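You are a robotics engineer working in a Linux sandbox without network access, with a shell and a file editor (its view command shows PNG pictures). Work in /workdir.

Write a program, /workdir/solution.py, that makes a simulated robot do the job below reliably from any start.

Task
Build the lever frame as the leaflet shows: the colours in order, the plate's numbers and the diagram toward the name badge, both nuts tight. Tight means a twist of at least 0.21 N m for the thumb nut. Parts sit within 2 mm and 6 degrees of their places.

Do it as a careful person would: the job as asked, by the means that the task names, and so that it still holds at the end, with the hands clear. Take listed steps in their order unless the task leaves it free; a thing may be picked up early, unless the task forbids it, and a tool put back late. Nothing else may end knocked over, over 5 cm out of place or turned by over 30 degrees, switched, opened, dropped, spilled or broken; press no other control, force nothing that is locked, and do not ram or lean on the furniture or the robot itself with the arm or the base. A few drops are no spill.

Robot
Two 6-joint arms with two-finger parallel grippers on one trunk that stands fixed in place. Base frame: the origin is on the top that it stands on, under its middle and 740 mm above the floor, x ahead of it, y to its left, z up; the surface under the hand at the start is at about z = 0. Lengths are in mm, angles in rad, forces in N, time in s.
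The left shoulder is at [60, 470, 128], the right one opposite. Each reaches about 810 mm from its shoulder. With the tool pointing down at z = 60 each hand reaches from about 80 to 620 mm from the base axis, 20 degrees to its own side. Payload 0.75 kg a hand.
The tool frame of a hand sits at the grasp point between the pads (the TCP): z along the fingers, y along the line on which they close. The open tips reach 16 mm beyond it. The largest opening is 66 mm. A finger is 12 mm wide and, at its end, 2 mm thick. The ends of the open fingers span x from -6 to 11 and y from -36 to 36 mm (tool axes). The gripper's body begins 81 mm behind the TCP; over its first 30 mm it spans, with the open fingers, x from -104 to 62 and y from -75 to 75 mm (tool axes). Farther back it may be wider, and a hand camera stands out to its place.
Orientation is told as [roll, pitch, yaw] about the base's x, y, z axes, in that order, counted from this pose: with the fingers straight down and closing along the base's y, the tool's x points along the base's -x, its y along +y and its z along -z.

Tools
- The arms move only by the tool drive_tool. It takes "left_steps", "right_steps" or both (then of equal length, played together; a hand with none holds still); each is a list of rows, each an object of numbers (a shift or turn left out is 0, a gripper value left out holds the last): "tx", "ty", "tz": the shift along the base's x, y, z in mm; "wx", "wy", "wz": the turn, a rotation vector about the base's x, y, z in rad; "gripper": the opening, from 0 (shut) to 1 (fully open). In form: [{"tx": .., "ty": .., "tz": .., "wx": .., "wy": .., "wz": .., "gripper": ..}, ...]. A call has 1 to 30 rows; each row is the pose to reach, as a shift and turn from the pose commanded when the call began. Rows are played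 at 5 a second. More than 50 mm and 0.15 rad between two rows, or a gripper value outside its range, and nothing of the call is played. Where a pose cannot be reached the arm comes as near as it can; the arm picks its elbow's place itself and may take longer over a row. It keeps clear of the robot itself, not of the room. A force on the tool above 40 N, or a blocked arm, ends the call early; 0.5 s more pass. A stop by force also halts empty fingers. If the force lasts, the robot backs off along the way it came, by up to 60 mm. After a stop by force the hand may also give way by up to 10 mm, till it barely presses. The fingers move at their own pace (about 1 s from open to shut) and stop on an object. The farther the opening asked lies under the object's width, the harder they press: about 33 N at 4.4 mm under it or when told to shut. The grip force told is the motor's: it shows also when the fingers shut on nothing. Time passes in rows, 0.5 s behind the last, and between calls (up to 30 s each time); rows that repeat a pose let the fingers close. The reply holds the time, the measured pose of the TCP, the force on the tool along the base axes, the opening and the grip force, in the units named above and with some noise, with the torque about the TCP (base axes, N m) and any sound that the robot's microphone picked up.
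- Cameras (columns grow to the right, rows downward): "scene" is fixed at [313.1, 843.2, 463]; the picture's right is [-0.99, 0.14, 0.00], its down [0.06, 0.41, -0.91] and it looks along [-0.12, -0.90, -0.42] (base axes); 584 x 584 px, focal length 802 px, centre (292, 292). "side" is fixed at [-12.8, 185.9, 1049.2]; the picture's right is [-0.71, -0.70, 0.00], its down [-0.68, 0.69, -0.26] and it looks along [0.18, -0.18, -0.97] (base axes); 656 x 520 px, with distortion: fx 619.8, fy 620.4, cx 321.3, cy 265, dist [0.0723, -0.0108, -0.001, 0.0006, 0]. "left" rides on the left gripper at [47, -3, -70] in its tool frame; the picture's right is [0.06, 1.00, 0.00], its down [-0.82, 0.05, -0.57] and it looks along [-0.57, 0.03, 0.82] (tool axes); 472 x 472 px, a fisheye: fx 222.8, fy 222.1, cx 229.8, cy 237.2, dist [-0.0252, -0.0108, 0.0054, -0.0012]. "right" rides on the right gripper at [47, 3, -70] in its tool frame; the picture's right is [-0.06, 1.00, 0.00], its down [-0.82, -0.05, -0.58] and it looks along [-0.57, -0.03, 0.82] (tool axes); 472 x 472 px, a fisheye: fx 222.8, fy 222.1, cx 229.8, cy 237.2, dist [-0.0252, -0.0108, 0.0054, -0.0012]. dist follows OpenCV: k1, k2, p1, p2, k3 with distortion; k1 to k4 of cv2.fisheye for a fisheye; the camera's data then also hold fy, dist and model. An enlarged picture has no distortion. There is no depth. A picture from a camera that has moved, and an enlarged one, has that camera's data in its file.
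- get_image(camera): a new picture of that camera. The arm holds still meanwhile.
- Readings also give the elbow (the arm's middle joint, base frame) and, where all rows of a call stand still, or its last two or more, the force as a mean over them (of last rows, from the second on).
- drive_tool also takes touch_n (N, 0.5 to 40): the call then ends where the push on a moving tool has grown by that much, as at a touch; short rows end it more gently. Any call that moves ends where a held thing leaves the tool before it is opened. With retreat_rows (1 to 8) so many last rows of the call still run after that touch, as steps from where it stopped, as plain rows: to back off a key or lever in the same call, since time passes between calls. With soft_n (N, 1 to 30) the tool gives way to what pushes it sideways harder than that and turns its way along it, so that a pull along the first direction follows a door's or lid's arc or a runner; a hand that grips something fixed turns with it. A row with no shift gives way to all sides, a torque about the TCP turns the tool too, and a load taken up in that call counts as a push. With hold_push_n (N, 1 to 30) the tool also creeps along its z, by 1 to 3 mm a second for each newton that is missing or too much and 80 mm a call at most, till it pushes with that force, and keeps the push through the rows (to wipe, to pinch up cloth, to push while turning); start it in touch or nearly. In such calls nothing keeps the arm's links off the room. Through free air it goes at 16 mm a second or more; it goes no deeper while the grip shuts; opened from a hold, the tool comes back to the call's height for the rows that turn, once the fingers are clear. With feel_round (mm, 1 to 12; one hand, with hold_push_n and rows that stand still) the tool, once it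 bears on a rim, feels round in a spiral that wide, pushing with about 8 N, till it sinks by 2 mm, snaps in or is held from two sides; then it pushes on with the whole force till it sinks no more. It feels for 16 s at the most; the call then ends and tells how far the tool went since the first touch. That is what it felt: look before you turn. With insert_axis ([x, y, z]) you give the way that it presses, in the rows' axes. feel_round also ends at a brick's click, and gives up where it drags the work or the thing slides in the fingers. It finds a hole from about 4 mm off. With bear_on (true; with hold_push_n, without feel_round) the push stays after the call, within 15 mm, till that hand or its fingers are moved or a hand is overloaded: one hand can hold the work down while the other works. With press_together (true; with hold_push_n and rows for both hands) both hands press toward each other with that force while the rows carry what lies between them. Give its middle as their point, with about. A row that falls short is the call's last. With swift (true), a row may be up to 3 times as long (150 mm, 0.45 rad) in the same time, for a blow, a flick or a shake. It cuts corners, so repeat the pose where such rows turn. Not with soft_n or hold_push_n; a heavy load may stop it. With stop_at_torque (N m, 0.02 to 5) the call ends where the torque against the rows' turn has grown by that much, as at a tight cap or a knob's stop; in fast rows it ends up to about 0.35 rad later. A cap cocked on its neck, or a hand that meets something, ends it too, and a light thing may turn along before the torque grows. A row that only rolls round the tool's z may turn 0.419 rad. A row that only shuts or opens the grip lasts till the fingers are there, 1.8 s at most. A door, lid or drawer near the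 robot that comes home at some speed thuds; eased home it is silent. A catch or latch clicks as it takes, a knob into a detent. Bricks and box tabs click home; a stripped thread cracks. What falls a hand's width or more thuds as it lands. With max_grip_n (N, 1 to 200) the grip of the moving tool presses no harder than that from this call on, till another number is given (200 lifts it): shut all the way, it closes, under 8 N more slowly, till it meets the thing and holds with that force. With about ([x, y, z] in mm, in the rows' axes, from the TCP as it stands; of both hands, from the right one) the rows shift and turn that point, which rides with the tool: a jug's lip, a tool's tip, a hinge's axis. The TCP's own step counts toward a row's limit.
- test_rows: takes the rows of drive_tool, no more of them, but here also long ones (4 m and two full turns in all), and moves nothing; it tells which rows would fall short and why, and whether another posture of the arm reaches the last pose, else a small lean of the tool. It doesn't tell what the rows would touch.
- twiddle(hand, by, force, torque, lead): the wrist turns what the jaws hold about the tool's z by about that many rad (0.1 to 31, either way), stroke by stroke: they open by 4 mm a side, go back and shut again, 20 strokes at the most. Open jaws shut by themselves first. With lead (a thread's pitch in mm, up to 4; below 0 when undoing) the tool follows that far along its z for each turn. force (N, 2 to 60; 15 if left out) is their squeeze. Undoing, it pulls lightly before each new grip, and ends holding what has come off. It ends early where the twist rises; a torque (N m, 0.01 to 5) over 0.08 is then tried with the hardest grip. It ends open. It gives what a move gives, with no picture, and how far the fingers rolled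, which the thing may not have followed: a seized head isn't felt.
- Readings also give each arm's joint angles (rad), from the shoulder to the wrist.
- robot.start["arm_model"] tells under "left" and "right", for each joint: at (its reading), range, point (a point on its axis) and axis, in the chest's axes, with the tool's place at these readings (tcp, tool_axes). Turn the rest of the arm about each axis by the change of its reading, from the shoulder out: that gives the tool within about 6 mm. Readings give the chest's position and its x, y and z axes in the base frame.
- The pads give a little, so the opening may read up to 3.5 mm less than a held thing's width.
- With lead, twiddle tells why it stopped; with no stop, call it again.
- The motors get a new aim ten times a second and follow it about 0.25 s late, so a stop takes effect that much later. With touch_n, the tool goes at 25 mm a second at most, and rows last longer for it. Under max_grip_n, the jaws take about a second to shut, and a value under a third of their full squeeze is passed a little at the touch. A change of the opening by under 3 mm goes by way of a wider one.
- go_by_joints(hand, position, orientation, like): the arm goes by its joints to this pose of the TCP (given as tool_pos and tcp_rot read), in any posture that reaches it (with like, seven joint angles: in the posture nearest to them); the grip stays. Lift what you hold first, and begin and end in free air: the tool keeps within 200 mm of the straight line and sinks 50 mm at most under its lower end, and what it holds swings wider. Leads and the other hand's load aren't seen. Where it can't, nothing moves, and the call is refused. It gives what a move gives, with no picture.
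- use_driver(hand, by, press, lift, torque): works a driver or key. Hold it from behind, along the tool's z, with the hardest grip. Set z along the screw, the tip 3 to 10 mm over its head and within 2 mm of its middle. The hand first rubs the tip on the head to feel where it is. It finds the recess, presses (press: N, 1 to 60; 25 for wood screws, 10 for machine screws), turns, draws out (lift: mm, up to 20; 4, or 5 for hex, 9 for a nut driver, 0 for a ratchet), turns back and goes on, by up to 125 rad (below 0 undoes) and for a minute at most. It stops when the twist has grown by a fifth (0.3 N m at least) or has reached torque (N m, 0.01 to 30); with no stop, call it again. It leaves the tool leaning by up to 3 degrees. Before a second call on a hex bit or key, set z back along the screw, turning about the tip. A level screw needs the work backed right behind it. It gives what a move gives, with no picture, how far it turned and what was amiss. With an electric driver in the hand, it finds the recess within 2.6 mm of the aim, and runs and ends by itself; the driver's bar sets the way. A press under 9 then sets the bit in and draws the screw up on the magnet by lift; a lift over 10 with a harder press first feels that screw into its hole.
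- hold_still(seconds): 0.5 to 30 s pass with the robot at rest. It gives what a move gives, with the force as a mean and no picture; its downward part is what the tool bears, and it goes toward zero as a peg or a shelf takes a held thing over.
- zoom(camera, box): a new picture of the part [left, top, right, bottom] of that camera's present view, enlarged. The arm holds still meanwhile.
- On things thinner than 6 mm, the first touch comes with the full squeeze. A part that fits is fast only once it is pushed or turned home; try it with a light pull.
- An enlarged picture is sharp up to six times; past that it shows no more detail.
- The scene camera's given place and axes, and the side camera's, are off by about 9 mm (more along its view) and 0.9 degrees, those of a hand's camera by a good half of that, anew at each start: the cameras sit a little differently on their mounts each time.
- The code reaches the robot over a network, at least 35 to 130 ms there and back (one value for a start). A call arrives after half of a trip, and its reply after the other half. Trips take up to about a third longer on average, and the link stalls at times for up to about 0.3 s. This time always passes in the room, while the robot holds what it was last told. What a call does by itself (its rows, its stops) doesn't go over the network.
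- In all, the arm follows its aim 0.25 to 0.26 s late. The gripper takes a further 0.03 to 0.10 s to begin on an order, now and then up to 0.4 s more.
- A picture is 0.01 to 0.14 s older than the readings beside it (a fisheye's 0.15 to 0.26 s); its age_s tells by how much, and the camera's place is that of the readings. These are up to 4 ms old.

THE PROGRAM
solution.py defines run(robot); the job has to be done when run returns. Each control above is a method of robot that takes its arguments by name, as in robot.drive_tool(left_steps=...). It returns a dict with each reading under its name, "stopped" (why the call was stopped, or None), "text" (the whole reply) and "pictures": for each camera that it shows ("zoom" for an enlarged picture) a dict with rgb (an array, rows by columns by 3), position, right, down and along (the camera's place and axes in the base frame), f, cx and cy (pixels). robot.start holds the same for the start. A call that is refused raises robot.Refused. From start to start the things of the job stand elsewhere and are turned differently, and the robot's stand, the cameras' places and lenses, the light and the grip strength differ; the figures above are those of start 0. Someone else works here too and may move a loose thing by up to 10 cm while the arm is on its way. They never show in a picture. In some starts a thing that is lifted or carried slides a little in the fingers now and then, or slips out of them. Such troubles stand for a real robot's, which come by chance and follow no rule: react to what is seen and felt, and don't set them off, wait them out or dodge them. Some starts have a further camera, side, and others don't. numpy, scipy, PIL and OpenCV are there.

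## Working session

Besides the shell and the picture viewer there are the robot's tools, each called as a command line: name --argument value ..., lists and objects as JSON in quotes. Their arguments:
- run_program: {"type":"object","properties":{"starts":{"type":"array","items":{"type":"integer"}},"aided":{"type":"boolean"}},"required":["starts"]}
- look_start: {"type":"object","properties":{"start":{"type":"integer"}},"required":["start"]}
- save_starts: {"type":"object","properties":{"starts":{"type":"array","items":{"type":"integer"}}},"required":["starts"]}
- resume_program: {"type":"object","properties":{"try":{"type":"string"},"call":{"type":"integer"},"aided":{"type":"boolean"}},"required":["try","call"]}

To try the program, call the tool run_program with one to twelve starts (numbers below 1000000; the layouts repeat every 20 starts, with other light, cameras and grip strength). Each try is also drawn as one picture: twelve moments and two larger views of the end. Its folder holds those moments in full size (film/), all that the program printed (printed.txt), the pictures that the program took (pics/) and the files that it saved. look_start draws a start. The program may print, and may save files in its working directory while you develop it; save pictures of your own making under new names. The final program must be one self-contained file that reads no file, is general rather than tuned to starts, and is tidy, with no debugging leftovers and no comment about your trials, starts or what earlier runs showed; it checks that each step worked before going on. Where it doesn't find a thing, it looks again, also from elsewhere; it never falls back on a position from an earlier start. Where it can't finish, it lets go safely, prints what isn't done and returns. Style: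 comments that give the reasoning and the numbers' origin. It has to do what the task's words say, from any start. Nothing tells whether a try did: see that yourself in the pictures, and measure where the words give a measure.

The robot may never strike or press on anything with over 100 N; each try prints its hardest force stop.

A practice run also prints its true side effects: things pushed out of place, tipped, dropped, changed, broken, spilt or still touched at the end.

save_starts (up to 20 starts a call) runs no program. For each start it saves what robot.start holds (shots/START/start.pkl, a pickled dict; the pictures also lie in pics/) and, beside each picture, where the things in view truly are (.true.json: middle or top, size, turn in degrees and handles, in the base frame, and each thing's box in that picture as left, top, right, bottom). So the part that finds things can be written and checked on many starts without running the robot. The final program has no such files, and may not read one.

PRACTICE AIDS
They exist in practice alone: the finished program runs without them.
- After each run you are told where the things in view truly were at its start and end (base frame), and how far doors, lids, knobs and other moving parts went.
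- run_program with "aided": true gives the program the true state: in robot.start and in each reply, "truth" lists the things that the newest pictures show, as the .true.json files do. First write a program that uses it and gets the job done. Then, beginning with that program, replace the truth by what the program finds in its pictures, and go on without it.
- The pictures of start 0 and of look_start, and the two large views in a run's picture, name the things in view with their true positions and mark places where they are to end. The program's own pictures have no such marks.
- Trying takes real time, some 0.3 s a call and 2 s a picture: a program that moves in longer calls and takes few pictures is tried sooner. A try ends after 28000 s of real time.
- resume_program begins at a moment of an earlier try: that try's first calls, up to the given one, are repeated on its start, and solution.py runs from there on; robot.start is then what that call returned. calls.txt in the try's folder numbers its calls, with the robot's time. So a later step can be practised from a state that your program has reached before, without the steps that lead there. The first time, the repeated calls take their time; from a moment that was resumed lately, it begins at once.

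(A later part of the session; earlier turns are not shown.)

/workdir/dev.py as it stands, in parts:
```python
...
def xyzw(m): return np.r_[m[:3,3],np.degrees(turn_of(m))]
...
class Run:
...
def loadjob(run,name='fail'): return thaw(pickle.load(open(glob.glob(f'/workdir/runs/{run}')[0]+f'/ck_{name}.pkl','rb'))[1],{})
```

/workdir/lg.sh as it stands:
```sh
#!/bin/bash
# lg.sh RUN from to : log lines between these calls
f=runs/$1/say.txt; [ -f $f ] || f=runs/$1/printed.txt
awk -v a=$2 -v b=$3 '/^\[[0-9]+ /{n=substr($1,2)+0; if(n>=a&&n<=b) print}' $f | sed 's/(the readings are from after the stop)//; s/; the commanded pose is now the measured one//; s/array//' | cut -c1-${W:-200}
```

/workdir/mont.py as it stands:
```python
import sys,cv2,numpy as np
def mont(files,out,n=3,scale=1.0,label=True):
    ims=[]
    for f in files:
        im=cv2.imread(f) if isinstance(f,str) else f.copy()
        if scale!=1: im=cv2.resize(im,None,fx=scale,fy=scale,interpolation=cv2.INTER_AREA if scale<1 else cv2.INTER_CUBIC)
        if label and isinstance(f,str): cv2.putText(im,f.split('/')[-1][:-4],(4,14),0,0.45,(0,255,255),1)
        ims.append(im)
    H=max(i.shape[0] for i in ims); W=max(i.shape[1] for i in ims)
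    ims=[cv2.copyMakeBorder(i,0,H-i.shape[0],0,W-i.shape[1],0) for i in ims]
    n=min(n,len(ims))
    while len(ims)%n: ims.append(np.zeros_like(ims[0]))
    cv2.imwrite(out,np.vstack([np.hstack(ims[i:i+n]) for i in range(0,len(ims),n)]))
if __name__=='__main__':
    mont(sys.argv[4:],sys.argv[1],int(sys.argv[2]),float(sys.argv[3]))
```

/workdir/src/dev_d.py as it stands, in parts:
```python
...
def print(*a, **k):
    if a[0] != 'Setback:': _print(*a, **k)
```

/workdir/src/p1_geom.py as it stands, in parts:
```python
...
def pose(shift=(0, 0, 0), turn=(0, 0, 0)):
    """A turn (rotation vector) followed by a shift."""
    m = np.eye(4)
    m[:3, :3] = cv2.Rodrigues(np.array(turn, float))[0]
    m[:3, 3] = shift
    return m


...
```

run_program --starts '[0,1,2,3,4,5,6,7,8,9,10,11]' --aided true

```text
start 0: the program ran to its end; ended at 1003 s after 611 calls; force stops 0; side effects: none; picture: runs/032_start0/film.png
truly, at the start (base frame, mm): lever frame base middle [268.0, 33.0, 36.0], turned -85.0 degrees; yellow signal lever middle [305.0, 340.0, 67.0], turned -68.0 degrees; red signal lever middle [204.0, 360.0, 67.0], turned -68.0 degrees; blue signal lever middle [326.0, 289.0, 67.0], turned -68.0 degrees; black signal lever middle [225.0, 308.0, 67.0], turned -68.0 degrees; brown signal lever middle [284.0, 392.0, 67.0], turned -68.0 degrees; white signal lever middle [246.0, 256.0, 67.0], turned -68.0 degrees; slotted plate middle [285.0, -285.0, 21.0], turned -90.0 degrees; spacer pillar middle [205.0, -170.0, 23.0], turned -90.0 degrees; spacer pillar middle [205.0, -220.0, 23.0], turned -90.0 degrees; track diagram middle [375.0, -285.0, 60.0], turned -90.0 degrees; thumb nut middle [208.0, -325.0, 13.0], turned 90.0 degrees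; thumb nut middle [208.0, -390.0, 13.0], turned 90.0 degrees; lever frame leaflet middle [500.0, 50.0, 133.0], turned -90.0 degrees; fittings board middle [290.0, -285.0, 10.0], turned -90.0 degrees; lever board middle [265.0, 324.0, 7.0], turned -68.0 degrees
truly, at the end (base frame, mm): lever frame base middle [268.0, 34.0, 36.0], turned -84.0 degrees; yellow signal lever middle [243.0, 107.0, 79.0], turned -84.0 degrees; red signal lever middle [246.0, 77.0, 79.0], turned -84.0 degrees; blue signal lever middle [249.0, 47.0, 79.0], turned -85.0 degrees; black signal lever middle [252.0, 17.0, 79.0], turned -84.0 degrees; brown signal lever middle [254.0, -13.0, 79.0], turned -84.0 degrees; white signal lever middle [257.0, -43.0, 79.0], turned -84.0 degrees; slotted plate middle [251.0, 33.0, 55.0], turned -84.0 degrees; spacer pillar middle [238.0, 154.0, 35.0], turned -17.0 degrees; spacer pillar middle [262.0, -89.0, 35.0], turned 7.0 degrees; track diagram middle [375.0, -285.0, 60.0], turned -90.0 degrees; thumb nut middle [239.0, 153.0, 72.0], turned -39.0 degrees; thumb nut middle [271.0, -78.0, 67.0], turned 155.0 degrees; lever board middle [265.0, 325.0, 7.0], turned -68.0 degrees; lever frame leaflet middle [500.0, 50.0, 133.0], turned -90.0 degrees; fittings board middle [290.0, -285.0, 10.0], turned -90.0 degrees
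recovered the white lever dropped 116 s, call 232
recovered the left pillar dropped 174 s, call 330
recovered the left nut dropped 122 s, call 553
Traceback (most recent call last):
  File "solution.py", line 2011, in look
    v = _look(self, points)
  File "solution.py", line 867, in look
    picture = self.robot.zoom(camera=self.side, box=box)["pictures"]["zoom"]
              ~~~~~~~~~~~~~~~^^^^^^^^^^^^^^^^^^^^^^^^^^^
  File "solution.py", line 1983, in call
    if time.time() - T0[0] > CAP[0]: raise RuntimeError('real-time cap')
                                     ^^^^^^^^^^^^^^^^^^^^^^^^^^^^^^^^^^^
RuntimeError: real-time cap
calls 611 time 1003.0 real 2709

start 1: the program ran to its end; ended at 824 s after 482 calls; force stops 0; side effects: lev plate is still touched; lev brown is still touched; picture: runs/032_start1/film.png
truly, at the start (base frame, mm): lever frame base middle [297.0, 56.0, 36.0], turned -77.0 degrees; yellow signal lever middle [307.0, 337.0, 67.0], turned -83.0 degrees; red signal lever middle [215.0, 383.0, 67.0], turned -83.0 degrees; blue signal lever middle [314.0, 281.0, 67.0], turned -83.0 degrees; black signal lever middle [222.0, 327.0, 67.0], turned -83.0 degrees; brown signal lever middle [300.0, 393.0, 67.0], turned -83.0 degrees; white signal lever middle [228.0, 271.0, 67.0], turned -83.0 degrees; slotted plate middle [285.0, -285.0, 21.0], turned -90.0 degrees; spacer pillar middle [205.0, -170.0, 23.0], turned -90.0 degrees; spacer pillar middle [205.0, -220.0, 23.0], turned -90.0 degrees; track diagram middle [375.0, -285.0, 60.0], turned -90.0 degrees; thumb nut middle [208.0, -325.0, 13.0], turned 90.0 degrees; thumb nut middle [208.0, -390.0, 13.0], turned 90.0 degrees; fittings board middle [290.0, -285.0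, 10.0], turned -90.0 degrees; lever frame leaflet middle [500.0, 50.0, 133.0], turned -90.0 degrees; lever board middle [264.0, 332.0, 7.0], turned -83.0 degrees
truly, at the end (base frame, mm): lever frame base middle [297.0, 56.0, 36.0], turned -77.0 degrees; yellow signal lever middle [263.0, 126.0, 79.0], turned -77.0 degrees; red signal lever middle [269.0, 96.0, 79.0], turned -77.0 degrees; blue signal lever middle [276.0, 67.0, 79.0], turned -77.0 degrees; black signal lever middle [283.0, 38.0, 79.0], turned -77.0 degrees; brown signal lever middle [289.0, 9.0, 78.0], turned -77.0 degrees; white signal lever middle [296.0, -21.0, 79.0], turned -77.0 degrees; slotted plate middle [279.0, 53.0, 57.0], turned -77.0 degrees; spacer pillar middle [252.0, 172.0, 35.0], turned -153.0 degrees; spacer pillar middle [306.0, -67.0, 35.0], turned -11.0 degrees; track diagram middle [375.0, -285.0, 60.0], turned -90.0 degrees; thumb nut middle [208.0, -325.0, 13.0], turned 90.0 degrees; thumb nut middle [208.0, -390.0, 13.0], turned 90.0 degrees; lever frame leaflet middle [500.0, 50.0, 133.0], turned -90.0 degrees; lever board middle [264.0, 332.0, 7.0], turned -83.0 degrees; fittings board middle [290.0, -285.0, 10.0], turned -90.0 degrees
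recovered the red lever dropped 127 s, call 138
recovered the black lever dropped 184 s, call 238
recovered the left pillar dropped 153 s, call 381
Traceback (most recent call last):
  File "solution.py", line 2112, in play
    _play(self, aims, grip, squeeze)
    ~~~~~^^^^^^^^^^^^^^^^^^^^^^^^^^^
  File "solution.py", line 774, in play
    reply = self.robot.drive_tool(**{self.side + "_steps": rows}, **options)
  File "solution.py", line 1983, in call
    if time.time() - T0[0] > CAP[0]: raise RuntimeError('real-time cap')
                                     ^^^^^^^^^^^^^^^^^^^^^^^^^^^^^^^^^^^
RuntimeError: real-time cap
calls 482 time 824.0 real 2701

start 2: the program ran to its end; ended at 373 s after 152 calls; force stops 0; side effects: none; picture: runs/032_start2/film.png
truly, at the start (base frame, mm): lever frame base middle [269.0, 43.0, 36.0], turned -75.0 degrees; yellow signal lever middle [323.0, 330.0, 67.0], turned -90.0 degrees; red signal lever middle [237.0, 386.0, 67.0], turned -90.0 degrees; blue signal lever middle [323.0, 274.0, 67.0], turned -90.0 degrees; black signal lever middle [237.0, 330.0, 67.0], turned -90.0 degrees; brown signal lever middle [323.0, 386.0, 67.0], turned -90.0 degrees; white signal lever middle [237.0, 274.0, 67.0], turned -90.0 degrees; slotted plate middle [285.0, -285.0, 21.0], turned -90.0 degrees; spacer pillar middle [205.0, -170.0, 23.0], turned -90.0 degrees; spacer pillar middle [205.0, -220.0, 23.0], turned -90.0 degrees; track diagram middle [375.0, -285.0, 60.0], turned -90.0 degrees; thumb nut middle [208.0, -325.0, 13.0], turned 90.0 degrees; thumb nut middle [208.0, -390.0, 13.0], turned 90.0 degrees; fittings board middle [290.0, -285.0, 10.0], turned -90.0 degrees; lever frame leaflet middle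 [500.0, 50.0, 133.0], turned -90.0 degrees; lever board middle [280.0, 330.0, 7.0], turned -90.0 degrees
truly, at the end (base frame, mm): lever frame base middle [269.0, 43.0, 36.0], turned -75.0 degrees; yellow signal lever middle [233.0, 111.0, 79.0], turned -75.0 degrees; red signal lever middle [241.0, 82.0, 79.0], turned -75.0 degrees; blue signal lever middle [248.0, 53.0, 79.0], turned -75.0 degrees; black signal lever middle [351.0, 38.0, 35.0], turned -84.0 degrees; brown signal lever middle [323.0, 386.0, 67.0], turned -90.0 degrees; white signal lever middle [237.0, 274.0, 67.0], turned -90.0 degrees; slotted plate middle [285.0, -285.0, 21.0], turned -90.0 degrees; spacer pillar middle [205.0, -170.0, 23.0], turned -90.0 degrees; spacer pillar middle [205.0, -220.0, 23.0], turned -90.0 degrees; track diagram middle [375.0, -285.0, 60.0], turned -90.0 degrees; thumb nut middle [208.0, -325.0, 13.0], turned 90.0 degrees; thumb nut middle [208.0, -390.0, 13.0], turned 90.0 degrees; fittings board middle [290.0, -285.0, 10.0], turned -90.0 degrees; lever frame leaflet middle [500.0, 50.0, 133.0], turned -90.0 degrees; lever board middle [280.0, 330.0, 7.0], turned -90.0 degrees
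Traceback (most recent call last):
  File "solution.py", line 2112, in play
    _play(self, aims, grip, squeeze)
    ~~~~~^^^^^^^^^^^^^^^^^^^^^^^^^^^
  File "solution.py", line 774, in play
    reply = self.robot.drive_tool(**{self.side + "_steps": rows}, **options)
  File "solution.py", line 1983, in call
    if time.time() - T0[0] > CAP[0]: raise RuntimeError('real-time cap')
                                     ^^^^^^^^^^^^^^^^^^^^^^^^^^^^^^^^^^^
RuntimeError: real-time cap
calls 152 time 372.7 real 2819

start 3: the program ran to its end; ended at 328 s after 126 calls; force stops 0; side effects: none; picture: runs/032_start3/film.png
truly, at the start (base frame, mm): lever frame base middle [271.0, 60.0, 36.0], turned -98.0 degrees; yellow signal lever middle [324.0, 330.0, 67.0], turned -91.0 degrees; red signal lever middle [240.0, 388.0, 67.0], turned -91.0 degrees; blue signal lever middle [323.0, 274.0, 67.0], turned -91.0 degrees; black signal lever middle [238.0, 332.0, 67.0], turned -91.0 degrees; brown signal lever middle [326.0, 386.0, 67.0], turned -91.0 degrees; white signal lever middle [237.0, 276.0, 67.0], turned -91.0 degrees; slotted plate middle [281.0, -290.0, 21.0], turned -90.0 degrees; spacer pillar middle [202.0, -174.0, 23.0], turned -90.0 degrees; spacer pillar middle [201.0, -224.0, 23.0], turned -90.0 degrees; track diagram middle [371.0, -290.0, 60.0], turned -90.0 degrees; thumb nut middle [204.0, -329.0, 13.0], turned 90.0 degrees; thumb nut middle [204.0, -394.0, 13.0], turned 90.0 degrees; lever frame leaflet middle [497.0, 45.0, 133.0], turned -90.0 degrees; fittings board middle [286.0, -290.0, 10.0], turned -90.0 degrees; lever board middle [281.0, 331.0, 7.0], turned -91.0 degrees
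truly, at the end (base frame, mm): lever frame base middle [271.0, 60.0, 36.0], turned -98.0 degrees; yellow signal lever middle [263.0, 137.0, 79.0], turned -98.0 degrees; red signal lever middle [259.0, 107.0, 79.0], turned -98.0 degrees; blue signal lever middle [351.0, 54.0, 39.0], turned -90.0 degrees; black signal lever middle [238.0, 332.0, 67.0], turned -91.0 degrees; brown signal lever middle [326.0, 386.0, 67.0], turned -91.0 degrees; white signal lever middle [237.0, 276.0, 67.0], turned -91.0 degrees; slotted plate middle [281.0, -290.0, 21.0], turned -90.0 degrees; spacer pillar middle [202.0, -174.0, 23.0], turned -90.0 degrees; spacer pillar middle [201.0, -224.0, 23.0], turned -90.0 degrees; track diagram middle [371.0, -290.0, 60.0], turned -90.0 degrees; thumb nut middle [204.0, -329.0, 13.0], turned 90.0 degrees; thumb nut middle [204.0, -395.0, 13.0], turned 90.0 degrees; lever frame leaflet middle [497.0, 45.0, 133.0], turned -90.0 degrees; fittings board middle [286.0, -290.0, 10.0], turned -90.0 degrees; lever board middle [281.0, 331.0, 7.0], turned -91.0 degrees
Traceback (most recent call last):
  File "solution.py", line 2112, in play
    _play(self, aims, grip, squeeze)
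    ~~~~~^^^^^^^^^^^^^^^^^^^^^^^^^^^
  File "solution.py", line 774, in play
    reply = self.robot.drive_tool(**{self.side + "_steps": rows}, **options)
  File "solution.py", line 1983, in call
    if time.time() - T0[0] > CAP[0]: raise RuntimeError('real-time cap')
                                     ^^^^^^^^^^^^^^^^^^^^^^^^^^^^^^^^^^^
RuntimeError: real-time cap
calls 126 time 327.8 real 2789

start 4: the program ran to its end; ended at 428 s after 209 calls; force stops 0; side effects: none; picture: runs/032_start4/film.png
truly, at the start (base frame, mm): lever frame base middle [271.0, 30.0, 36.0], turned -86.0 degrees; yellow signal lever middle [304.0, 323.0, 67.0], turned -75.0 degrees; red signal lever middle [206.0, 355.0, 67.0], turned -75.0 degrees; blue signal lever middle [318.0, 269.0, 67.0], turned -75.0 degrees; black signal lever middle [221.0, 301.0, 67.0], turned -75.0 degrees; brown signal lever middle [289.0, 377.0, 67.0], turned -75.0 degrees; white signal lever middle [235.0, 247.0, 67.0], turned -75.0 degrees; slotted plate middle [285.0, -285.0, 21.0], turned -90.0 degrees; spacer pillar middle [205.0, -170.0, 23.0], turned -90.0 degrees; spacer pillar middle [205.0, -220.0, 23.0], turned -90.0 degrees; track diagram middle [375.0, -285.0, 60.0], turned -90.0 degrees; thumb nut middle [208.0, -325.0, 13.0], turned 90.0 degrees; thumb nut middle [208.0, -390.0, 13.0], turned 90.0 degrees; lever frame leaflet middle [500.0, 50.0, 133.0], turned -90.0 degrees; fittings board middle [290.0, -285.0, 10.0], turned -90.0 degrees; lever board middle [262.0, 312.0, 7.0], turned -75.0 degrees
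truly, at the end (base frame, mm): lever frame base middle [271.0, 30.0, 36.0], turned -86.0 degrees; yellow signal lever middle [247.0, 104.0, 79.0], turned -86.0 degrees; red signal lever middle [250.0, 74.0, 79.0], turned -86.0 degrees; blue signal lever middle [252.0, 44.0, 79.0], turned -86.0 degrees; black signal lever middle [254.0, 14.0, 79.0], turned -86.0 degrees; brown signal lever middle [291.0, 378.0, 70.0], turned -75.0 degrees; white signal lever middle [235.0, 247.0, 67.0], turned -75.0 degrees; slotted plate middle [285.0, -285.0, 21.0], turned -90.0 degrees; spacer pillar middle [205.0, -170.0, 23.0], turned -90.0 degrees; spacer pillar middle [205.0, -220.0, 23.0], turned -90.0 degrees; track diagram middle [375.0, -285.0, 60.0], turned -90.0 degrees; thumb nut middle [208.0, -325.0, 13.0], turned 90.0 degrees; thumb nut middle [208.0, -390.0, 13.0], turned 90.0 degrees; lever board middle [262.0, 312.0, 7.0], turned -75.0 degrees; fittings board middle [290.0, -285.0, 10.0], turned -90.0 degrees; green t-shirt middle [265.0, 694.0, 34.0], its own corners (two of the hem, then the upper outer ends) [[243.0, 664.0, 1.0], [253.0, 722.0, 1.0], [233.0, 789.0, 1.0], [309.0, 644.0, 1.0]], the middle of its top edge [270.0, 729.0, 60.0], 18% lying open
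recovered the yellow lever dropped 57 s, call 86
recovered the blue lever dropped 104 s, call 165
Traceback (most recent call last):
  File "solution.py", line 2112, in play
    _play(self, aims, grip, squeeze)
    ~~~~~^^^^^^^^^^^^^^^^^^^^^^^^^^^
  File "solution.py", line 774, in play
    reply = self.robot.drive_tool(**{self.side + "_steps": rows}, **options)
  File "solution.py", line 1983, in call
    if time.time() - T0[0] > CAP[0]: raise RuntimeError('real-time cap')
                                     ^^^^^^^^^^^^^^^^^^^^^^^^^^^^^^^^^^^
RuntimeError: real-time cap
calls 209 time 428.1 real 2795

start 5: the program ran to its end; ended at 991 s after 567 calls; force stops 7, the hardest at 44 N; side effects: none; picture: runs/032_start5/film.png
truly, at the start (base frame, mm): lever frame base middle [293.0, 49.0, 36.0], turned -97.0 degrees; yellow signal lever middle [307.0, 328.0, 67.0], turned -84.0 degrees; red signal lever middle [216.0, 375.0, 67.0], turned -84.0 degrees; blue signal lever middle [313.0, 272.0, 67.0], turned -84.0 degrees; black signal lever middle [221.0, 320.0, 67.0], turned -84.0 degrees; brown signal lever middle [302.0, 384.0, 67.0], turned -84.0 degrees; white signal lever middle [227.0, 264.0, 67.0], turned -84.0 degrees; slotted plate middle [287.0, -285.0, 21.0], turned -89.0 degrees; spacer pillar middle [205.0, -172.0, 23.0], turned -89.0 degrees; spacer pillar middle [206.0, -222.0, 23.0], turned -89.0 degrees; track diagram middle [377.0, -284.0, 60.0], turned -89.0 degrees; thumb nut middle [211.0, -327.0, 13.0], turned 91.0 degrees; thumb nut middle [212.0, -392.0, 13.0], turned 91.0 degrees; lever frame leaflet middle [496.0, 54.0, 133.0], turned -89.0 degrees; fittings board middle [292.0, -285.0, 10.0], turned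 -89.0 degrees; lever board middle [264.0, 324.0, 7.0], turned -84.0 degrees
truly, at the end (base frame, mm): lever frame base middle [294.0, 47.0, 36.0], turned -97.0 degrees; yellow signal lever middle [370.0, 137.0, 27.0], turned 132.0 degrees; red signal lever middle [282.0, 94.0, 79.0], turned -97.0 degrees; blue signal lever middle [278.0, 64.0, 79.0], turned -98.0 degrees; black signal lever middle [274.0, 34.0, 79.0], turned -97.0 degrees; brown signal lever middle [271.0, 5.0, 79.0], turned -97.0 degrees; white signal lever middle [267.0, -25.0, 79.0], turned -97.0 degrees; slotted plate middle [277.0, 50.0, 55.0], turned -97.0 degrees; spacer pillar middle [292.0, 170.0, 35.0], turned 163.0 degrees; spacer pillar middle [261.0, -71.0, 35.0], turned -7.0 degrees; track diagram middle [377.0, -284.0, 60.0], turned -89.0 degrees; thumb nut middle [163.0, 145.0, 7.0], turned 104.0 degrees; thumb nut middle [212.0, -392.0, 13.0], turned 91.0 degrees; fittings board middle [292.0, -285.0, 10.0], turned -89.0 degrees; lever board middle [264.0, 324.0, 7.0], turned -84.0 degrees; lever frame leaflet middle [496.0, 54.0, 133.0], turned -89.0 degrees
FAILED the yellow lever dropped 324 s, call 194
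recovered the left pillar dropped 137 s, call 396
Traceback (most recent call last):
  File "solution.py", line 2011, in look
    v = _look(self, points)
  File "solution.py", line 867, in look
    picture = self.robot.zoom(camera=self.side, box=box)["pictures"]["zoom"]
              ~~~~~~~~~~~~~~~^^^^^^^^^^^^^^^^^^^^^^^^^^^
  File "solution.py", line 1983, in call
    if time.time() - T0[0] > CAP[0]: raise RuntimeError('real-time cap')
                                     ^^^^^^^^^^^^^^^^^^^^^^^^^^^^^^^^^^^
RuntimeError: real-time cap
calls 567 time 990.6 real 2722

start 6: the program ran to its end; ended at 1205 s after 778 calls; force stops 0; side effects: none; picture: runs/032_start6/film.png
truly, at the start (base frame, mm): lever frame base middle [261.0, 29.0, 36.0], turned -91.0 degrees; yellow signal lever middle [310.0, 324.0, 67.0], turned -88.0 degrees; red signal lever middle [222.0, 377.0, 67.0], turned -88.0 degrees; blue signal lever middle [312.0, 268.0, 67.0], turned -88.0 degrees; black signal lever middle [224.0, 321.0, 67.0], turned -88.0 degrees; brown signal lever middle [308.0, 380.0, 67.0], turned -88.0 degrees; white signal lever middle [226.0, 265.0, 67.0], turned -88.0 degrees; slotted plate middle [285.0, -285.0, 21.0], turned -90.0 degrees; spacer pillar middle [205.0, -170.0, 23.0], turned -90.0 degrees; spacer pillar middle [205.0, -220.0, 23.0], turned -90.0 degrees; track diagram middle [375.0, -285.0, 60.0], turned -90.0 degrees; thumb nut middle [208.0, -325.0, 13.0], turned 90.0 degrees; thumb nut middle [208.0, -390.0, 13.0], turned 90.0 degrees; lever frame leaflet middle [500.0, 51.0, 133.0], turned -90.0 degrees; lever board middle [267.0, 322.0, 7.0], turned -88.0 degrees; fittings board middle [290.0, -285.0, 10.0],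 turned -90.0 degrees
truly, at the end (base frame, mm): lever frame base middle [262.0, 30.0, 36.0], turned -91.0 degrees; yellow signal lever middle [245.0, 105.0, 79.0], turned -91.0 degrees; red signal lever middle [244.0, 75.0, 79.0], turned -91.0 degrees; blue signal lever middle [244.0, 45.0, 79.0], turned -91.0 degrees; black signal lever middle [243.0, 15.0, 79.0], turned -91.0 degrees; brown signal lever middle [243.0, -15.0, 79.0], turned -91.0 degrees; white signal lever middle [242.0, -45.0, 79.0], turned -91.0 degrees; slotted plate middle [240.0, 30.0, 70.0], turned -91.0 degrees; spacer pillar middle [245.0, 152.0, 35.0], turned -113.0 degrees; spacer pillar middle [242.0, -92.0, 35.0], turned 156.0 degrees; track diagram middle [375.0, -285.0, 60.0], turned -90.0 degrees; thumb nut middle [208.0, -325.0, 13.0], turned 90.0 degrees; thumb nut middle [208.0, -390.0, 13.0], turned 90.0 degrees; fittings board middle [290.0, -285.0, 10.0], turned -90.0 degrees; lever frame leaflet middle [500.0, 51.0, 133.0], turned -90.0 degrees; lever board middle [267.0, 322.0, 7.0], turned -88.0 degrees
recovered the left pillar dropped 192 s, call 307
recovered the right pillar dropped 450 s, call 612
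Traceback (most recent call last):
  File "solution.py", line 2011, in look
    v = _look(self, points)
  File "solution.py", line 867, in look
    picture = self.robot.zoom(camera=self.side, box=box)["pictures"]["zoom"]
              ~~~~~~~~~~~~~~~^^^^^^^^^^^^^^^^^^^^^^^^^^^
  File "solution.py", line 1983, in call
    if time.time() - T0[0] > CAP[0]: raise RuntimeError('real-time cap')
                                     ^^^^^^^^^^^^^^^^^^^^^^^^^^^^^^^^^^^
RuntimeError: real-time cap
calls 778 time 1174.8 real 2705

start 7: the program ran to its end; ended at 363 s after 262 calls; force stops 0; side effects: lev brown is still touched; picture: runs/032_start7/film.png
truly, at the start (base frame, mm): lever frame base middle [285.0, 51.0, 36.0], turned -76.0 degrees; yellow signal lever middle [323.0, 330.0, 67.0], turned -90.0 degrees; red signal lever middle [237.0, 386.0, 67.0], turned -90.0 degrees; blue signal lever middle [323.0, 274.0, 67.0], turned -90.0 degrees; black signal lever middle [237.0, 330.0, 67.0], turned -90.0 degrees; brown signal lever middle [323.0, 386.0, 67.0], turned -90.0 degrees; white signal lever middle [237.0, 274.0, 67.0], turned -90.0 degrees; slotted plate middle [288.0, -291.0, 21.0], turned -89.0 degrees; spacer pillar middle [206.0, -177.0, 23.0], turned -89.0 degrees; spacer pillar middle [207.0, -227.0, 23.0], turned -89.0 degrees; track diagram middle [378.0, -290.0, 60.0], turned -89.0 degrees; thumb nut middle [212.0, -332.0, 13.0], turned 91.0 degrees; thumb nut middle [212.0, -397.0, 13.0], turned 91.0 degrees; lever frame leaflet middle [498.0, 47.0, 133.0], turned -89.0 degrees; fittings board middle [293.0, -291.0, 10.0], turned -89.0 degrees; lever board middle [280.0, 330.0, 7.0], turned -90.0 degrees
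truly, at the end (base frame, mm): lever frame base middle [285.0, 51.0, 36.0], turned -76.0 degrees; yellow signal lever middle [249.0, 119.0, 79.0], turned -76.0 degrees; red signal lever middle [256.0, 90.0, 79.0], turned -76.0 degrees; blue signal lever middle [264.0, 61.0, 79.0], turned -76.0 degrees; black signal lever middle [271.0, 31.0, 79.0], turned -76.0 degrees; brown signal lever middle [261.0, -6.0, 227.0], turned -76.0 degrees; white signal lever middle [237.0, 274.0, 67.0], turned -90.0 degrees; slotted plate middle [288.0, -291.0, 21.0], turned -89.0 degrees; spacer pillar middle [206.0, -177.0, 23.0], turned -89.0 degrees; spacer pillar middle [207.0, -227.0, 23.0], turned -89.0 degrees; track diagram middle [378.0, -290.0, 60.0], turned -89.0 degrees; thumb nut middle [212.0, -332.0, 13.0], turned 91.0 degrees; thumb nut middle [212.0, -397.0, 13.0], turned 91.0 degrees; fittings board middle [293.0, -291.0, 10.0], turned -89.0 degrees; lever frame leaflet middle [498.0, 47.0, 133.0], turned -89.0 degrees; lever board middle [280.0, 330.0, 7.0], turned -90.0 degrees
FAILED the brown lever  37 s, call 168
FAILED the white lever  24 s, call 189
FAILED the left pillar  24 s, call 210
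FAILED the right pillar  24 s, call 231
FAILED the diagram  24 s, call 252
calls 262 time 362.8 real 880

start 8: the program ran to its end; ended at 456 s after 197 calls; force stops 0; side effects: none; picture: runs/032_start8/film.png
truly, at the start (base frame, mm): lever frame base middle [288.0, 46.0, 36.0], turned -99.0 degrees; yellow signal lever middle [308.0, 335.0, 67.0], turned -88.0 degrees; red signal lever middle [220.0, 388.0, 67.0], turned -88.0 degrees; blue signal lever middle [309.0, 279.0, 67.0], turned -88.0 degrees; black signal lever middle [222.0, 332.0, 67.0], turned -88.0 degrees; brown signal lever middle [306.0, 391.0, 67.0], turned -88.0 degrees; white signal lever middle [223.0, 276.0, 67.0], turned -88.0 degrees; slotted plate middle [283.0, -278.0, 21.0], turned -91.0 degrees; spacer pillar middle [205.0, -161.0, 23.0], turned -91.0 degrees; spacer pillar middle [204.0, -211.0, 23.0], turned -91.0 degrees; track diagram middle [373.0, -281.0, 60.0], turned -91.0 degrees; thumb nut middle [205.0, -316.0, 13.0], turned 89.0 degrees; thumb nut middle [203.0, -382.0, 13.0], turned 89.0 degrees; lever frame leaflet middle [506.0, 52.0, 133.0], turned -91.0 degrees; fittings board middle [287.0, -278.0, 10.0], turned -91.0 degrees; lever board middle [265.0, 333.0, 7.0], turned -88.0 degrees
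truly, at the end (base frame, mm): lever frame base middle [288.0, 46.0, 36.0], turned -99.0 degrees; yellow signal lever middle [283.0, 123.0, 79.0], turned -99.0 degrees; red signal lever middle [368.0, 72.0, 47.0], turned -100.0 degrees; blue signal lever middle [309.0, 279.0, 67.0], turned -88.0 degrees; black signal lever middle [222.0, 332.0, 67.0], turned -88.0 degrees; brown signal lever middle [306.0, 391.0, 67.0], turned -88.0 degrees; white signal lever middle [223.0, 276.0, 67.0], turned -88.0 degrees; slotted plate middle [283.0, -278.0, 21.0], turned -91.0 degrees; spacer pillar middle [205.0, -161.0, 23.0], turned -91.0 degrees; spacer pillar middle [204.0, -211.0, 23.0], turned -91.0 degrees; track diagram middle [373.0, -281.0, 60.0], turned -91.0 degrees; thumb nut middle [205.0, -316.0, 13.0], turned 89.0 degrees; thumb nut middle [203.0, -382.0, 13.0], turned 89.0 degrees; fittings board middle [287.0, -278.0, 10.0], turned -91.0 degrees; lever frame leaflet middle [506.0, 52.0, 133.0], turned -91.0 degrees; lever board middle [265.0, 333.0, 7.0], turned -88.0 degrees
recovered the yellow lever dropped 295 s, call 169
Traceback (most recent call last):
  File "solution.py", line 2112, in play
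    _play(self, aims, grip, squeeze)
    ~~~~~^^^^^^^^^^^^^^^^^^^^^^^^^^^
  File "solution.py", line 774, in play
    reply = self.robot.drive_tool(**{self.side + "_steps": rows}, **options)
  File "solution.py", line 1983, in call
    if time.time() - T0[0] > CAP[0]: raise RuntimeError('real-time cap')
                                     ^^^^^^^^^^^^^^^^^^^^^^^^^^^^^^^^^^^
RuntimeError: real-time cap
calls 197 time 456.1 real 2931

start 9: the program ran to its end; ended at 307 s after 107 calls; force stops 0; side effects: none; picture: runs/032_start9/film.png
truly, at the start (base frame, mm): lever frame base middle [287.0, 40.0, 36.0], turned -96.0 degrees; yellow signal lever middle [305.0, 335.0, 67.0], turned -89.0 degrees; red signal lever middle [217.0, 389.0, 67.0], turned -89.0 degrees; blue signal lever middle [306.0, 279.0, 67.0], turned -89.0 degrees; black signal lever middle [219.0, 333.0, 67.0], turned -89.0 degrees; brown signal lever middle [303.0, 391.0, 67.0], turned -89.0 degrees; white signal lever middle [220.0, 277.0, 67.0], turned -89.0 degrees; slotted plate middle [293.0, -285.0, 21.0], turned -87.0 degrees; spacer pillar middle [208.0, -174.0, 23.0], turned -87.0 degrees; spacer pillar middle [210.0, -224.0, 23.0], turned -87.0 degrees; track diagram middle [383.0, -281.0, 60.0], turned -87.0 degrees; thumb nut middle [218.0, -328.0, 13.0], turned 93.0 degrees; thumb nut middle [220.0, -393.0, 13.0], turned 93.0 degrees; lever frame leaflet middle [493.0, 60.0, 133.0], turned -87.0 degrees; lever board middle [262.0, 334.0, 7.0], turned -89.0 degrees; fittings board middle [298.0, -285.0, 10.0], turned -87.0 degrees
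truly, at the end (base frame, mm): lever frame base middle [287.0, 40.0, 36.0], turned -96.0 degrees; yellow signal lever middle [276.0, 116.0, 79.0], turned -96.0 degrees; red signal lever middle [347.0, 56.0, 34.0], turned -106.0 degrees; blue signal lever middle [306.0, 279.0, 67.0], turned -89.0 degrees; black signal lever middle [219.0, 333.0, 67.0], turned -89.0 degrees; brown signal lever middle [303.0, 391.0, 67.0], turned -89.0 degrees; white signal lever middle [220.0, 277.0, 67.0], turned -89.0 degrees; slotted plate middle [293.0, -285.0, 21.0], turned -87.0 degrees; spacer pillar middle [208.0, -174.0, 23.0], turned -87.0 degrees; spacer pillar middle [210.0, -224.0, 23.0], turned -87.0 degrees; track diagram middle [383.0, -281.0, 60.0], turned -87.0 degrees; thumb nut middle [218.0, -328.0, 13.0], turned 93.0 degrees; thumb nut middle [220.0, -393.0, 13.0], turned 93.0 degrees; lever frame leaflet middle [493.0, 60.0, 133.0], turned -87.0 degrees; fittings board middle [298.0, -285.0, 10.0], turned -87.0 degrees; lever board middle [262.0, 334.0, 7.0], turned -89.0 degrees
Traceback (most recent call last):
  File "solution.py", line 2112, in play
    _play(self, aims, grip, squeeze)
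    ~~~~~^^^^^^^^^^^^^^^^^^^^^^^^^^^
  File "solution.py", line 774, in play
    reply = self.robot.drive_tool(**{self.side + "_steps": rows}, **options)
  File "solution.py", line 1983, in call
    if time.time() - T0[0] > CAP[0]: raise RuntimeError('real-time cap')
                                     ^^^^^^^^^^^^^^^^^^^^^^^^^^^^^^^^^^^
RuntimeError: real-time cap
calls 107 time 306.7 real 2767

start 10: the program ran to its end; ended at 399 s after 172 calls; force stops 0; side effects: none; picture: runs/032_start10/film.png
truly, at the start (base frame, mm): lever frame base middle [276.0, 55.0, 36.0], turned -92.0 degrees; yellow signal lever middle [308.0, 321.0, 67.0], turned -97.0 degrees; red signal lever middle [230.0, 387.0, 67.0], turned -97.0 degrees; blue signal lever middle [301.0, 265.0, 67.0], turned -97.0 degrees; black signal lever middle [223.0, 332.0, 67.0], turned -97.0 degrees; brown signal lever middle [315.0, 376.0, 67.0], turned -97.0 degrees; white signal lever middle [216.0, 276.0, 67.0], turned -97.0 degrees; slotted plate middle [286.0, -278.0, 21.0], turned -91.0 degrees; spacer pillar middle [208.0, -162.0, 23.0], turned -91.0 degrees; spacer pillar middle [207.0, -212.0, 23.0], turned -91.0 degrees; track diagram middle [376.0, -279.0, 60.0], turned -91.0 degrees; thumb nut middle [209.0, -317.0, 13.0], turned 89.0 degrees; thumb nut middle [208.0, -382.0, 13.0], turned 89.0 degrees; lever frame leaflet middle [506.0, 54.0, 133.0], turned -91.0 degrees; fittings board middle [291.0, -278.0, 10.0], turned -91.0 degrees; lever board middle [265.0, 326.0, 7.0], turned -97.0 degrees
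truly, at the end (base frame, mm): lever frame base middle [276.0, 55.0, 36.0], turned -92.0 degrees; yellow signal lever middle [261.0, 131.0, 79.0], turned -92.0 degrees; red signal lever middle [260.0, 101.0, 79.0], turned -92.0 degrees; blue signal lever middle [258.0, 71.0, 79.0], turned -92.0 degrees; black signal lever middle [258.0, 41.0, 79.0], turned -92.0 degrees; brown signal lever middle [316.0, 412.0, 15.0], turned 64.0 degrees; white signal lever middle [216.0, 276.0, 67.0], turned -97.0 degrees; slotted plate middle [286.0, -278.0, 21.0], turned -91.0 degrees; spacer pillar middle [208.0, -162.0, 23.0], turned -91.0 degrees; spacer pillar middle [207.0, -212.0, 23.0], turned -91.0 degrees; track diagram middle [376.0, -279.0, 60.0], turned -91.0 degrees; thumb nut middle [209.0, -317.0, 13.0], turned 89.0 degrees; thumb nut middle [208.0, -382.0, 13.0], turned 89.0 degrees; fittings board middle [291.0, -278.0, 10.0], turned -91.0 degrees; lever board middle [265.0, 326.0, 7.0], turned -97.0 degrees; lever frame leaflet middle [506.0, 54.0, 133.0], turned -91.0 degrees
Traceback (most recent call last):
  File "solution.py", line 2112, in play
    _play(self, aims, grip, squeeze)
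    ~~~~~^^^^^^^^^^^^^^^^^^^^^^^^^^^
  File "solution.py", line 774, in play
    reply = self.robot.drive_tool(**{self.side + "_steps": rows}, **options)
  File "solution.py", line 1983, in call
    if time.time() - T0[0] > CAP[0]: raise RuntimeError('real-time cap')
                                     ^^^^^^^^^^^^^^^^^^^^^^^^^^^^^^^^^^^
RuntimeError: real-time cap
calls 172 time 398.7 real 2829

start 11: the program ran to its end; ended at 705 s after 386 calls; force stops 1, the hardest at 43 N; side effects: none; picture: runs/032_start11/film.png
truly, at the start (base frame, mm): lever frame base middle [300.0, 46.0, 36.0], turned -89.0 degrees; yellow signal lever middle [323.0, 330.0, 67.0], turned -90.0 degrees; red signal lever middle [237.0, 386.0, 67.0], turned -90.0 degrees; blue signal lever middle [323.0, 274.0, 67.0], turned -90.0 degrees; black signal lever middle [237.0, 330.0, 67.0], turned -90.0 degrees; brown signal lever middle [323.0, 386.0, 67.0], turned -90.0 degrees; white signal lever middle [237.0, 274.0, 67.0], turned -90.0 degrees; slotted plate middle [289.0, -284.0, 21.0], turned -91.0 degrees; spacer pillar middle [210.0, -168.0, 23.0], turned -91.0 degrees; spacer pillar middle [209.0, -218.0, 23.0], turned -91.0 degrees; track diagram middle [379.0, -285.0, 60.0], turned -91.0 degrees; thumb nut middle [211.0, -323.0, 13.0], turned 89.0 degrees; thumb nut middle [211.0, -388.0, 13.0], turned 89.0 degrees; lever frame leaflet middle [507.0, 49.0, 133.0], turned -91.0 degrees; fittings board middle [294.0, -284.0, 10.0], turned -91.0 degrees; lever board middle [280.0, 330.0, 7.0], turned -90.0 degrees
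truly, at the end (base frame, mm): lever frame base middle [300.0, 46.0, 36.0], turned -89.0 degrees; yellow signal lever middle [280.0, 120.0, 79.0], turned -89.0 degrees; red signal lever middle [281.0, 90.0, 79.0], turned -89.0 degrees; blue signal lever middle [281.0, 60.0, 79.0], turned -89.0 degrees; black signal lever middle [282.0, 30.0, 79.0], turned -89.0 degrees; brown signal lever middle [283.0, 0.0, 79.0], turned -89.0 degrees; white signal lever middle [284.0, -30.0, 79.0], turned -89.0 degrees; slotted plate middle [289.0, -284.0, 21.0], turned -91.0 degrees; spacer pillar middle [222.0, -34.0, 17.0], turned -168.0 degrees; spacer pillar middle [209.0, -218.0, 23.0], turned -91.0 degrees; track diagram middle [379.0, -285.0, 60.0], turned -91.0 degrees; thumb nut middle [211.0, -323.0, 13.0], turned 89.0 degrees; thumb nut middle [211.0, -388.0, 13.0], turned 89.0 degrees; fittings board middle [294.0, -284.0, 10.0], turned -91.0 degrees; lever frame leaflet middle [507.0, 49.0, 133.0], turned -90.0 degrees; lever board middle [280.0, 330.0, 7.0], turned -90.0 degrees
recovered the blue lever dropped 151 s, call 173
recovered the white lever dropped 256 s, call 344
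Traceback (most recent call last):
  File "solution.py", line 1658, in recover
    self.free_fingers(arm)
    ~~~~~~~~~~~~~~~~~^^^^^
  File "solution.py", line 1645, in free_fingers
    arm.note(self.robot.hold_still(seconds=0.5))
             ~~~~~~~~~~~~~~~~~~~~~^^^^^^^^^^^^^
  File "solution.py", line 1983, in call
    if time.time() - T0[0] > CAP[0]: raise RuntimeError('real-time cap')
                                     ^^^^^^^^^^^^^^^^^^^^^^^^^^^^^^^^^^^
RuntimeError: real-time cap
calls 386 time 705.0 real 2703
```

```bash
cd /workdir; for s in 2 3 9; do echo "== $s"; W=170 ./lg.sh 032_start$s 0 9999 | grep -n "" | sed -n '/DROP/,$p' | cut -d: -f2- | grep -v "spot\|sight\|  base" | tail -22; done
```

```text
== 2
[131 196s] DROP black lever [269. 13. 63. 1. -8. -78.]
[132 197s] checkpoint trouble131
[132 197s] TROUBLE fake slip ('thought', ([259., 22., 43., -0., -6., -76.]), 'true', [([351.0, 38.0, 35.0], -84.0, 118)], 'base', [([269.0, 43.0, 36.0], -75.0, 0)])
[138 205s] check pillar 0.77 [-1. 3.3 -0.9 -0. 0.1 0. ]
[139 205s] check plate 0.92 [ 0.2 3.8 -1.4 0. 0.3 0.2]
[140 205s] check pillar 0.81 [-2.6 2.9 -0.3 -0. 0.2 -0. ]
== 3
[107 153s] DROP blue lever [255. 79. 60. -2. -3. -98.]
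[108 154s] checkpoint trouble107
[108 154s] TROUBLE fake slip ('thought', ([265., 78., 42., -2., -6., -98.]), 'true', [([351.0, 54.0, 39.0], -90.0, 112)], 'base', [([271.0, 60.0, 36.0], -98.0, 0)])
[114 161s] check white lever 0.86 [ 1.9 -1.3 1.1 -0. -0.1 0.5]
== 9
[84 130s] DROP red lever [284. 65. 56. 3. -7. -94.]
[85 131s] checkpoint trouble84
[85 131s] TROUBLE fake slip ('thought', ([267., 68., 56., -1., -4., -96.]), 'true', [([347.0, 56.0, 34.0], -106.0, 111)], 'base', [([287.0, 40.0, 36.0], -96.0, 0)])
[91 138s] check white lever 0.83 [ 1.4 0.5 0.7 -0. -0. 0.3]
[92 138s] check blue lever 0.85 [ 1.5 -0.1 0.9 -0.1 -0. 0.6]
```

```bash
cd /workdir; for s in 2 3 ; do echo "== $s"; W=150 ./lg.sh 032_start$s 0 9999 | sed -n '/DROP/,$p' | tail -25; tail -22 runs/032_start$s/calls.txt | tr '\n' ';'; echo; done; ls runs/032_start2 runs/032_start2/film
```

```text
== 2
[131 196s] DROP black lever [269. 13. 63. 1. -8. -78.]
[132 197s] checkpoint trouble131
[132 197s] TROUBLE fake slip ('thought', ([259., 22., 43., -0., -6., -76.]), 'true', [([351.0, 38.0, 35.0], -84.0, 118)], 'base', [([269.0, 43.0, 36.0
[138 205s] check pillar 0.77 [-1. 3.3 -0.9 -0. 0.1 0. ]
[139 205s] check plate 0.92 [ 0.2 3.8 -1.4 0. 0.3 0.2]
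[140 205s] check pillar 0.81 [-2.6 2.9 -0.3 -0. 0.2 -0. ]
131 195.5 s drive_tool;132 196.6 s hold_still;133 197.7 s hold_still;134 198.9 s drive_tool;135 201.1 s drive_tool;136 202.2 s hold_still;137 204.6 s drive_tool;138 204.7 s zoom;139 205.0 s zoom;140 205.2 s zoom;141 206.8 s drive_tool;142 206.9 s get_image;143 238.5 s drive_tool;144 238.6 s get_image;145 271.8 s drive_tool;146 271.9 s get_image;147 307.1 s drive_tool;148 307.2 s get_image;149 340.4 s drive_tool;150 340.5 s get_image;151 372.7 s drive_tool;152 372.8 s get_image;
== 3
[107 153s] DROP blue lever [255. 79. 60. -2. -3. -98.]
[108 154s] checkpoint trouble107
[108 154s] TROUBLE fake slip ('thought', ([265., 78., 42., -2., -6., -98.]), 'true', [([351.0, 54.0, 39.0], -90.0, 112)], 'base', [([271.0, 60.0, 36.0
[114 161s] check white lever 0.86 [ 1.9 -1.3 1.1 -0. -0.1 0.5]
105 150.1 s drive_tool;106 151.4 s drive_tool;107 152.6 s drive_tool;108 153.7 s hold_still;109 154.7 s hold_still;110 155.9 s drive_tool;111 158.0 s drive_tool;112 159.1 s hold_still;113 161.4 s drive_tool;114 161.5 s zoom;115 162.9 s drive_tool;116 163.0 s get_image;117 194.5 s drive_tool;118 194.6 s get_image;119 227.9 s drive_tool;120 228.0 s get_image;121 263.1 s drive_tool;122 263.2 s get_image;123 296.3 s drive_tool;124 296.4 s get_image;125 327.8 s drive_tool;126 327.9 s get_image;
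runs/032_start2:
calls.txt
ck_fail.pkl
ck_trouble131.pkl
film
film.png
log.pkl
pics
printed.txt
say.txt
solution.py

runs/032_start2/film:
00_0s.png
01_21s.png
02_46s.png
03_62s.png
04_79s.png
05_103s.png
06_116s.png
07_145s.png
08_172s.png
09_205s.png
10_307s.png
11_373s.png
```

```bash
cd /workdir; for d in runs/028_* runs/029_* runs/030_* runs/032_*; do f=$d/say.txt; [ -f $f ] || f=$d/printed.txt; grep -h "TROUBLE" $f | grep "left the tool\|turned or slipped\|not seen in the fingers" | sed 's/(the readings are from after the stop)//; s/; the commanded pose is now the measured one//; s/array//; s/TROUBLE//; s/.base.*//' | awk -v d=${d#runs/} '{print d, $0}' | cut -c1-250; done | head -50
```

```text
028_start31 [106 165s]  the left arm: stopped in row 10 (left hand): the held thing left the tool ('thought', ([201., 112., 70., -1., -3., -89.]), 'true', [([323.0, 275.0, 86.0], -90.0, 0), ([131.0, 247.0, 9.0], -176.0, 90)], 
029_start32 [323 475s]  the right arm: stopped in row 8 (right hand): the held thing left the tool ('thought', ([256., 50., 212., -0., -1., -77.]), 'true', [([268.0, 40.0, 105.0], -79.0, 22), ([253.0, 0.0, 108.0], -76.0, 23)], 
029_start34 [65 94s]  the left arm: stopped in row 9 (left hand): the held thing left the tool ('thought', ([289., 287., 153., -0., -2., -80.]), 'true', [([307.0, 343.0, 98.0], -80.0, 0), ([289.0, 387.0, 42.0], -78.0, 63)], 
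029_start36 [338 496s]  the left arm: stopped in row 1 (left hand): the held thing left the tool ('thought', ([166., 15., 37., -0., -0., -81.]), 'true', [([133.0, 26.0, 15.0], 122.0, 146), ([210.0, -384.0, 13.0], 91.0, 0), ([122.0, 29.0, 7.0], 127.0,
029_start39 [64 96s]  the left arm: stopped in row 10 (left hand): the held thing left the tool ('thought', ([291., 265., 150., -1., -2., -93.]), 'true', [([316.0, 343.0, 99.0], -81.0, 0), ([307.0, 391.0, 34.0], -81.0, 72)], 
029_start39 [273 509s]  the left arm: stopped in row 11 (left hand): the held thing left the tool ('thought', ([119., 285., 111., 0., -6., 50.]), 'true', [([125.0, 278.0, 161.0], 105.0, 5), ([49.0, 171.0, 9.0], -108.0, 90)], 
029_start40 [335 486s]  the nut is not seen in the fingers ('thought', ([ 166., 14., 27., -1., -4., -180.]), 'true', [([162.0, 8.0, 16.0], -29.0, 92), ([208.0, -390.0, 13.0], 90.0, 0)], 
029_start41 [85 126s]  the left arm: stopped in row 8 (left hand): the held thing left the tool ('thought', ([214., 348., 154., 0., -1., -81.]), 'true', [([217.0, 383.0, 99.0], -83.0, 0), ([214.0, 382.0, 67.0], -83.0, 0)], 
029_start44 [301 447s]  the plate is not seen in the fingers ('thought', ([256., 26., 73., 1., 0., -87.]), 'true', [([260.0, 22.0, 116.0], -90.0, 57)], 
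029_start44 [309 458s]  the plate is not seen in the fingers ('thought', ([163., -53., 45., 1., 1., -93.]), 'true', [([177.0, -47.0, 89.0], -104.0, 90)], 
029_start44 [317 470s]  the plate is not seen in the fingers ('thought', ([141., -54., 33., -1., 1., -87.]), 'true', [([143.0, -43.0, 72.0], -88.0, 89)], 
029_start44 [325 481s]  the plate is not seen in the fingers ('thought', ([146., -51., 34., -0., -0., -88.]), 'true', [([149.0, -39.0, 71.0], -90.0, 89)], 
029_start44 [332 492s]  the plate is not seen in the fingers ('thought', ([148., -53., 35., 0., -0., -89.]), 'true', [([151.0, -40.0, 72.0], -91.0, 89)], 
029_start44 [339 502s]  the plate is not seen in the fingers ('thought', ([149., -51., 37., -0., 0., -90.]), 'true', [([153.0, -39.0, 72.0], -91.0, 89)], 
030_start31 [118 174s]  the left arm: stopped in row 16 (left hand): the held thing left the tool ('thought', ([284., 47., 56., -1., -3., -89.]), 'true', [([323.0, 274.0, 99.0], -90.0, 0), ([95.0, 32.0, 9.0], -14.0, 90)], 
030_start34 [210 317s]  the left arm: stopped in row 11 (left hand): the held thing left the tool ('thought', ([181., 146., 80., 0., -0., 35.]), 'true', [([162.0, 13.0, 50.0], -8.0, 0), ([196.0, -225.0, 23.0], -90.0, 0), ([151.0, 191.0, 8.0], 92.0, 9
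030_start40 [174 270s]  the left arm: stopped in row 8 (left hand): the held thing left the tool ('thought', ([193., 96., 136., -0., -2., -82.]), 'true', [([244.0, 256.0, 78.0], -69.0, 1), ([226.0, 256.0, 17.0], -68.0, 87)], 
030_start40 [308 496s]  the right arm: stopped in row 3 (right hand): the held thing left the tool ('thought', ([ 285., -283., 34., 0., 0., -90.]), 'true', [([283.0, -285.0, 21.0], -90.0, 0)], 
030_start40 [400 640s]  the left hand's load has turned or slipped ('thought', ([151., -53., 34., -0., -0., -38.]), 'true', [([148.0, -52.0, 20.0], 29.0, 1), ([208.0, -390.0, 13.0], 90.0, 0), ([182.0, -38.0, 14.0], -160.0, 154), ([197.0, -24.0, 7.0],
030_start44 [661 1189s]  the right hand's load has turned or slipped ('thought', ([ 375., -285., 42., 1., -1., -89.]), 'true', [([374.0, -286.0, 61.0], -90.0, 1), ([375.0, -291.0, 66.0], -90.0, 5)], 
030_start44 [664 1192s]  the left arm: stopped in row 1 (right hand): the held thing left the tool ('thought', ([ 375., -285., 42., 1., -1., -89.]), 'true', [([375.0, -291.0, 66.0], -90.0, 5)], 
030_start46 [225 333s]  the right hand's load has turned or slipped ('thought', ([ 149., -51., 33., 0., -1., -149.]), 'true', [([206.0, -168.0, 55.0], -91.0, 0), ([205.0, -220.0, 23.0], -90.0, 0), ([143.0, -52.0, 17.0], -140.0, 0)], 
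030_start46 [228 336s]  the left arm: stopped in row 1 (right hand): the held thing left the tool ('thought', ([ 149., -51., 33., 0., -1., -149.]), 'true', [([143.0, -52.0, 17.0], -140.0, 0), ([205.0, -220.0, 23.0], -90.0, 0)], 
030_start49 [266 409s]  the right arm: stopped in row 5 (right hand): the held thing left the tool ('thought', ([267., 39., 149., 0., 0., -96.]), 'true', [([242.0, 51.0, 156.0], -96.0, 6), ([275.0, 43.0, 105.0], -93.0, 56)], 
032_start1 [416 717s]  the right hand's load has turned or slipped ('thought', ([ 282., -286., 52., 0., 0., -90.]), 'true', [([285.0, -284.0, 35.0], -90.0, 0), ([286.0, -286.0, 21.0], -90.0, 0)], 
```

```bash
cd /workdir; cat > ta.py <<'EOF'
from dev import *
import cProfile,pstats
r=Run('032_start2'); job=loadjob('032_start2','fail')
lk=[l for l in r.looks if l['n']==142][0]
view=r.view(lk['view'])
part=job.levers[3]
print(xyzw(part.pose),part.fell,[p.name for p in job.known])
job.look=lambda *a: (_ for _ in ()).throw(SystemExit('look'))
t=time.time()
pr=cProfile.Profile()
try:
    pr.runcall(job.spot,job.left,view,part.pose[:2,3],[part],True)
except SystemExit as e: print(e)
print(time.time()-t)
pstats.Stats(pr).sort_stats('cumtime').print_stats(14)
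cv2.imwrite('v/a.png',cv2.resize(cv2.imread(r.file[142]),None,fx=2,fy=2))
EOF
OMP_NUM_THREADS=1 timeout 500 python3 ta.py 2>&1 | cut -c1-150 | tail -26
```

```text
[259.29  22.66  43.69  -0.29  -6.22 -75.86] True ['base', 'red lever', 'brown lever', 'white lever', 'blue lever', 'yellow lever', 'diagram', 'plate',
103.84764051437378
         12582949 function calls (12582689 primitive calls) in 103.847 seconds

   Ordered by: cumulative time
   List reduced from 288 to 14 due to restriction <14>

   ncalls  tottime  percall  cumtime  percall filename:lineno(function)
        1    0.004    0.004  103.847  103.847 <string>:191(spot)
        1    1.123    1.123  103.396  103.396 <string>:205(search)
    21327    7.246    0.000   73.924    0.003 <string>:87(__init__)
    21241   42.651    0.002   46.542    0.002 <string>:187(hidden)
    18039    6.798    0.000   26.064    0.001 <string>:108(misfit)
    18039    5.775    0.000   13.320    0.001 <string>:51(edge_distance)
    18043    0.040    0.000    6.378    0.000 {method 'clip' of 'numpy.ndarray' objects}
    21327    1.993    0.000    6.302    0.000 <string>:171(samples)
    42568    0.137    0.000    5.977    0.000 <string>:37(pixels)
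   292330    5.260    0.000    5.260    0.000 {method 'reduce' of 'numpy.ufunc' objects}
```

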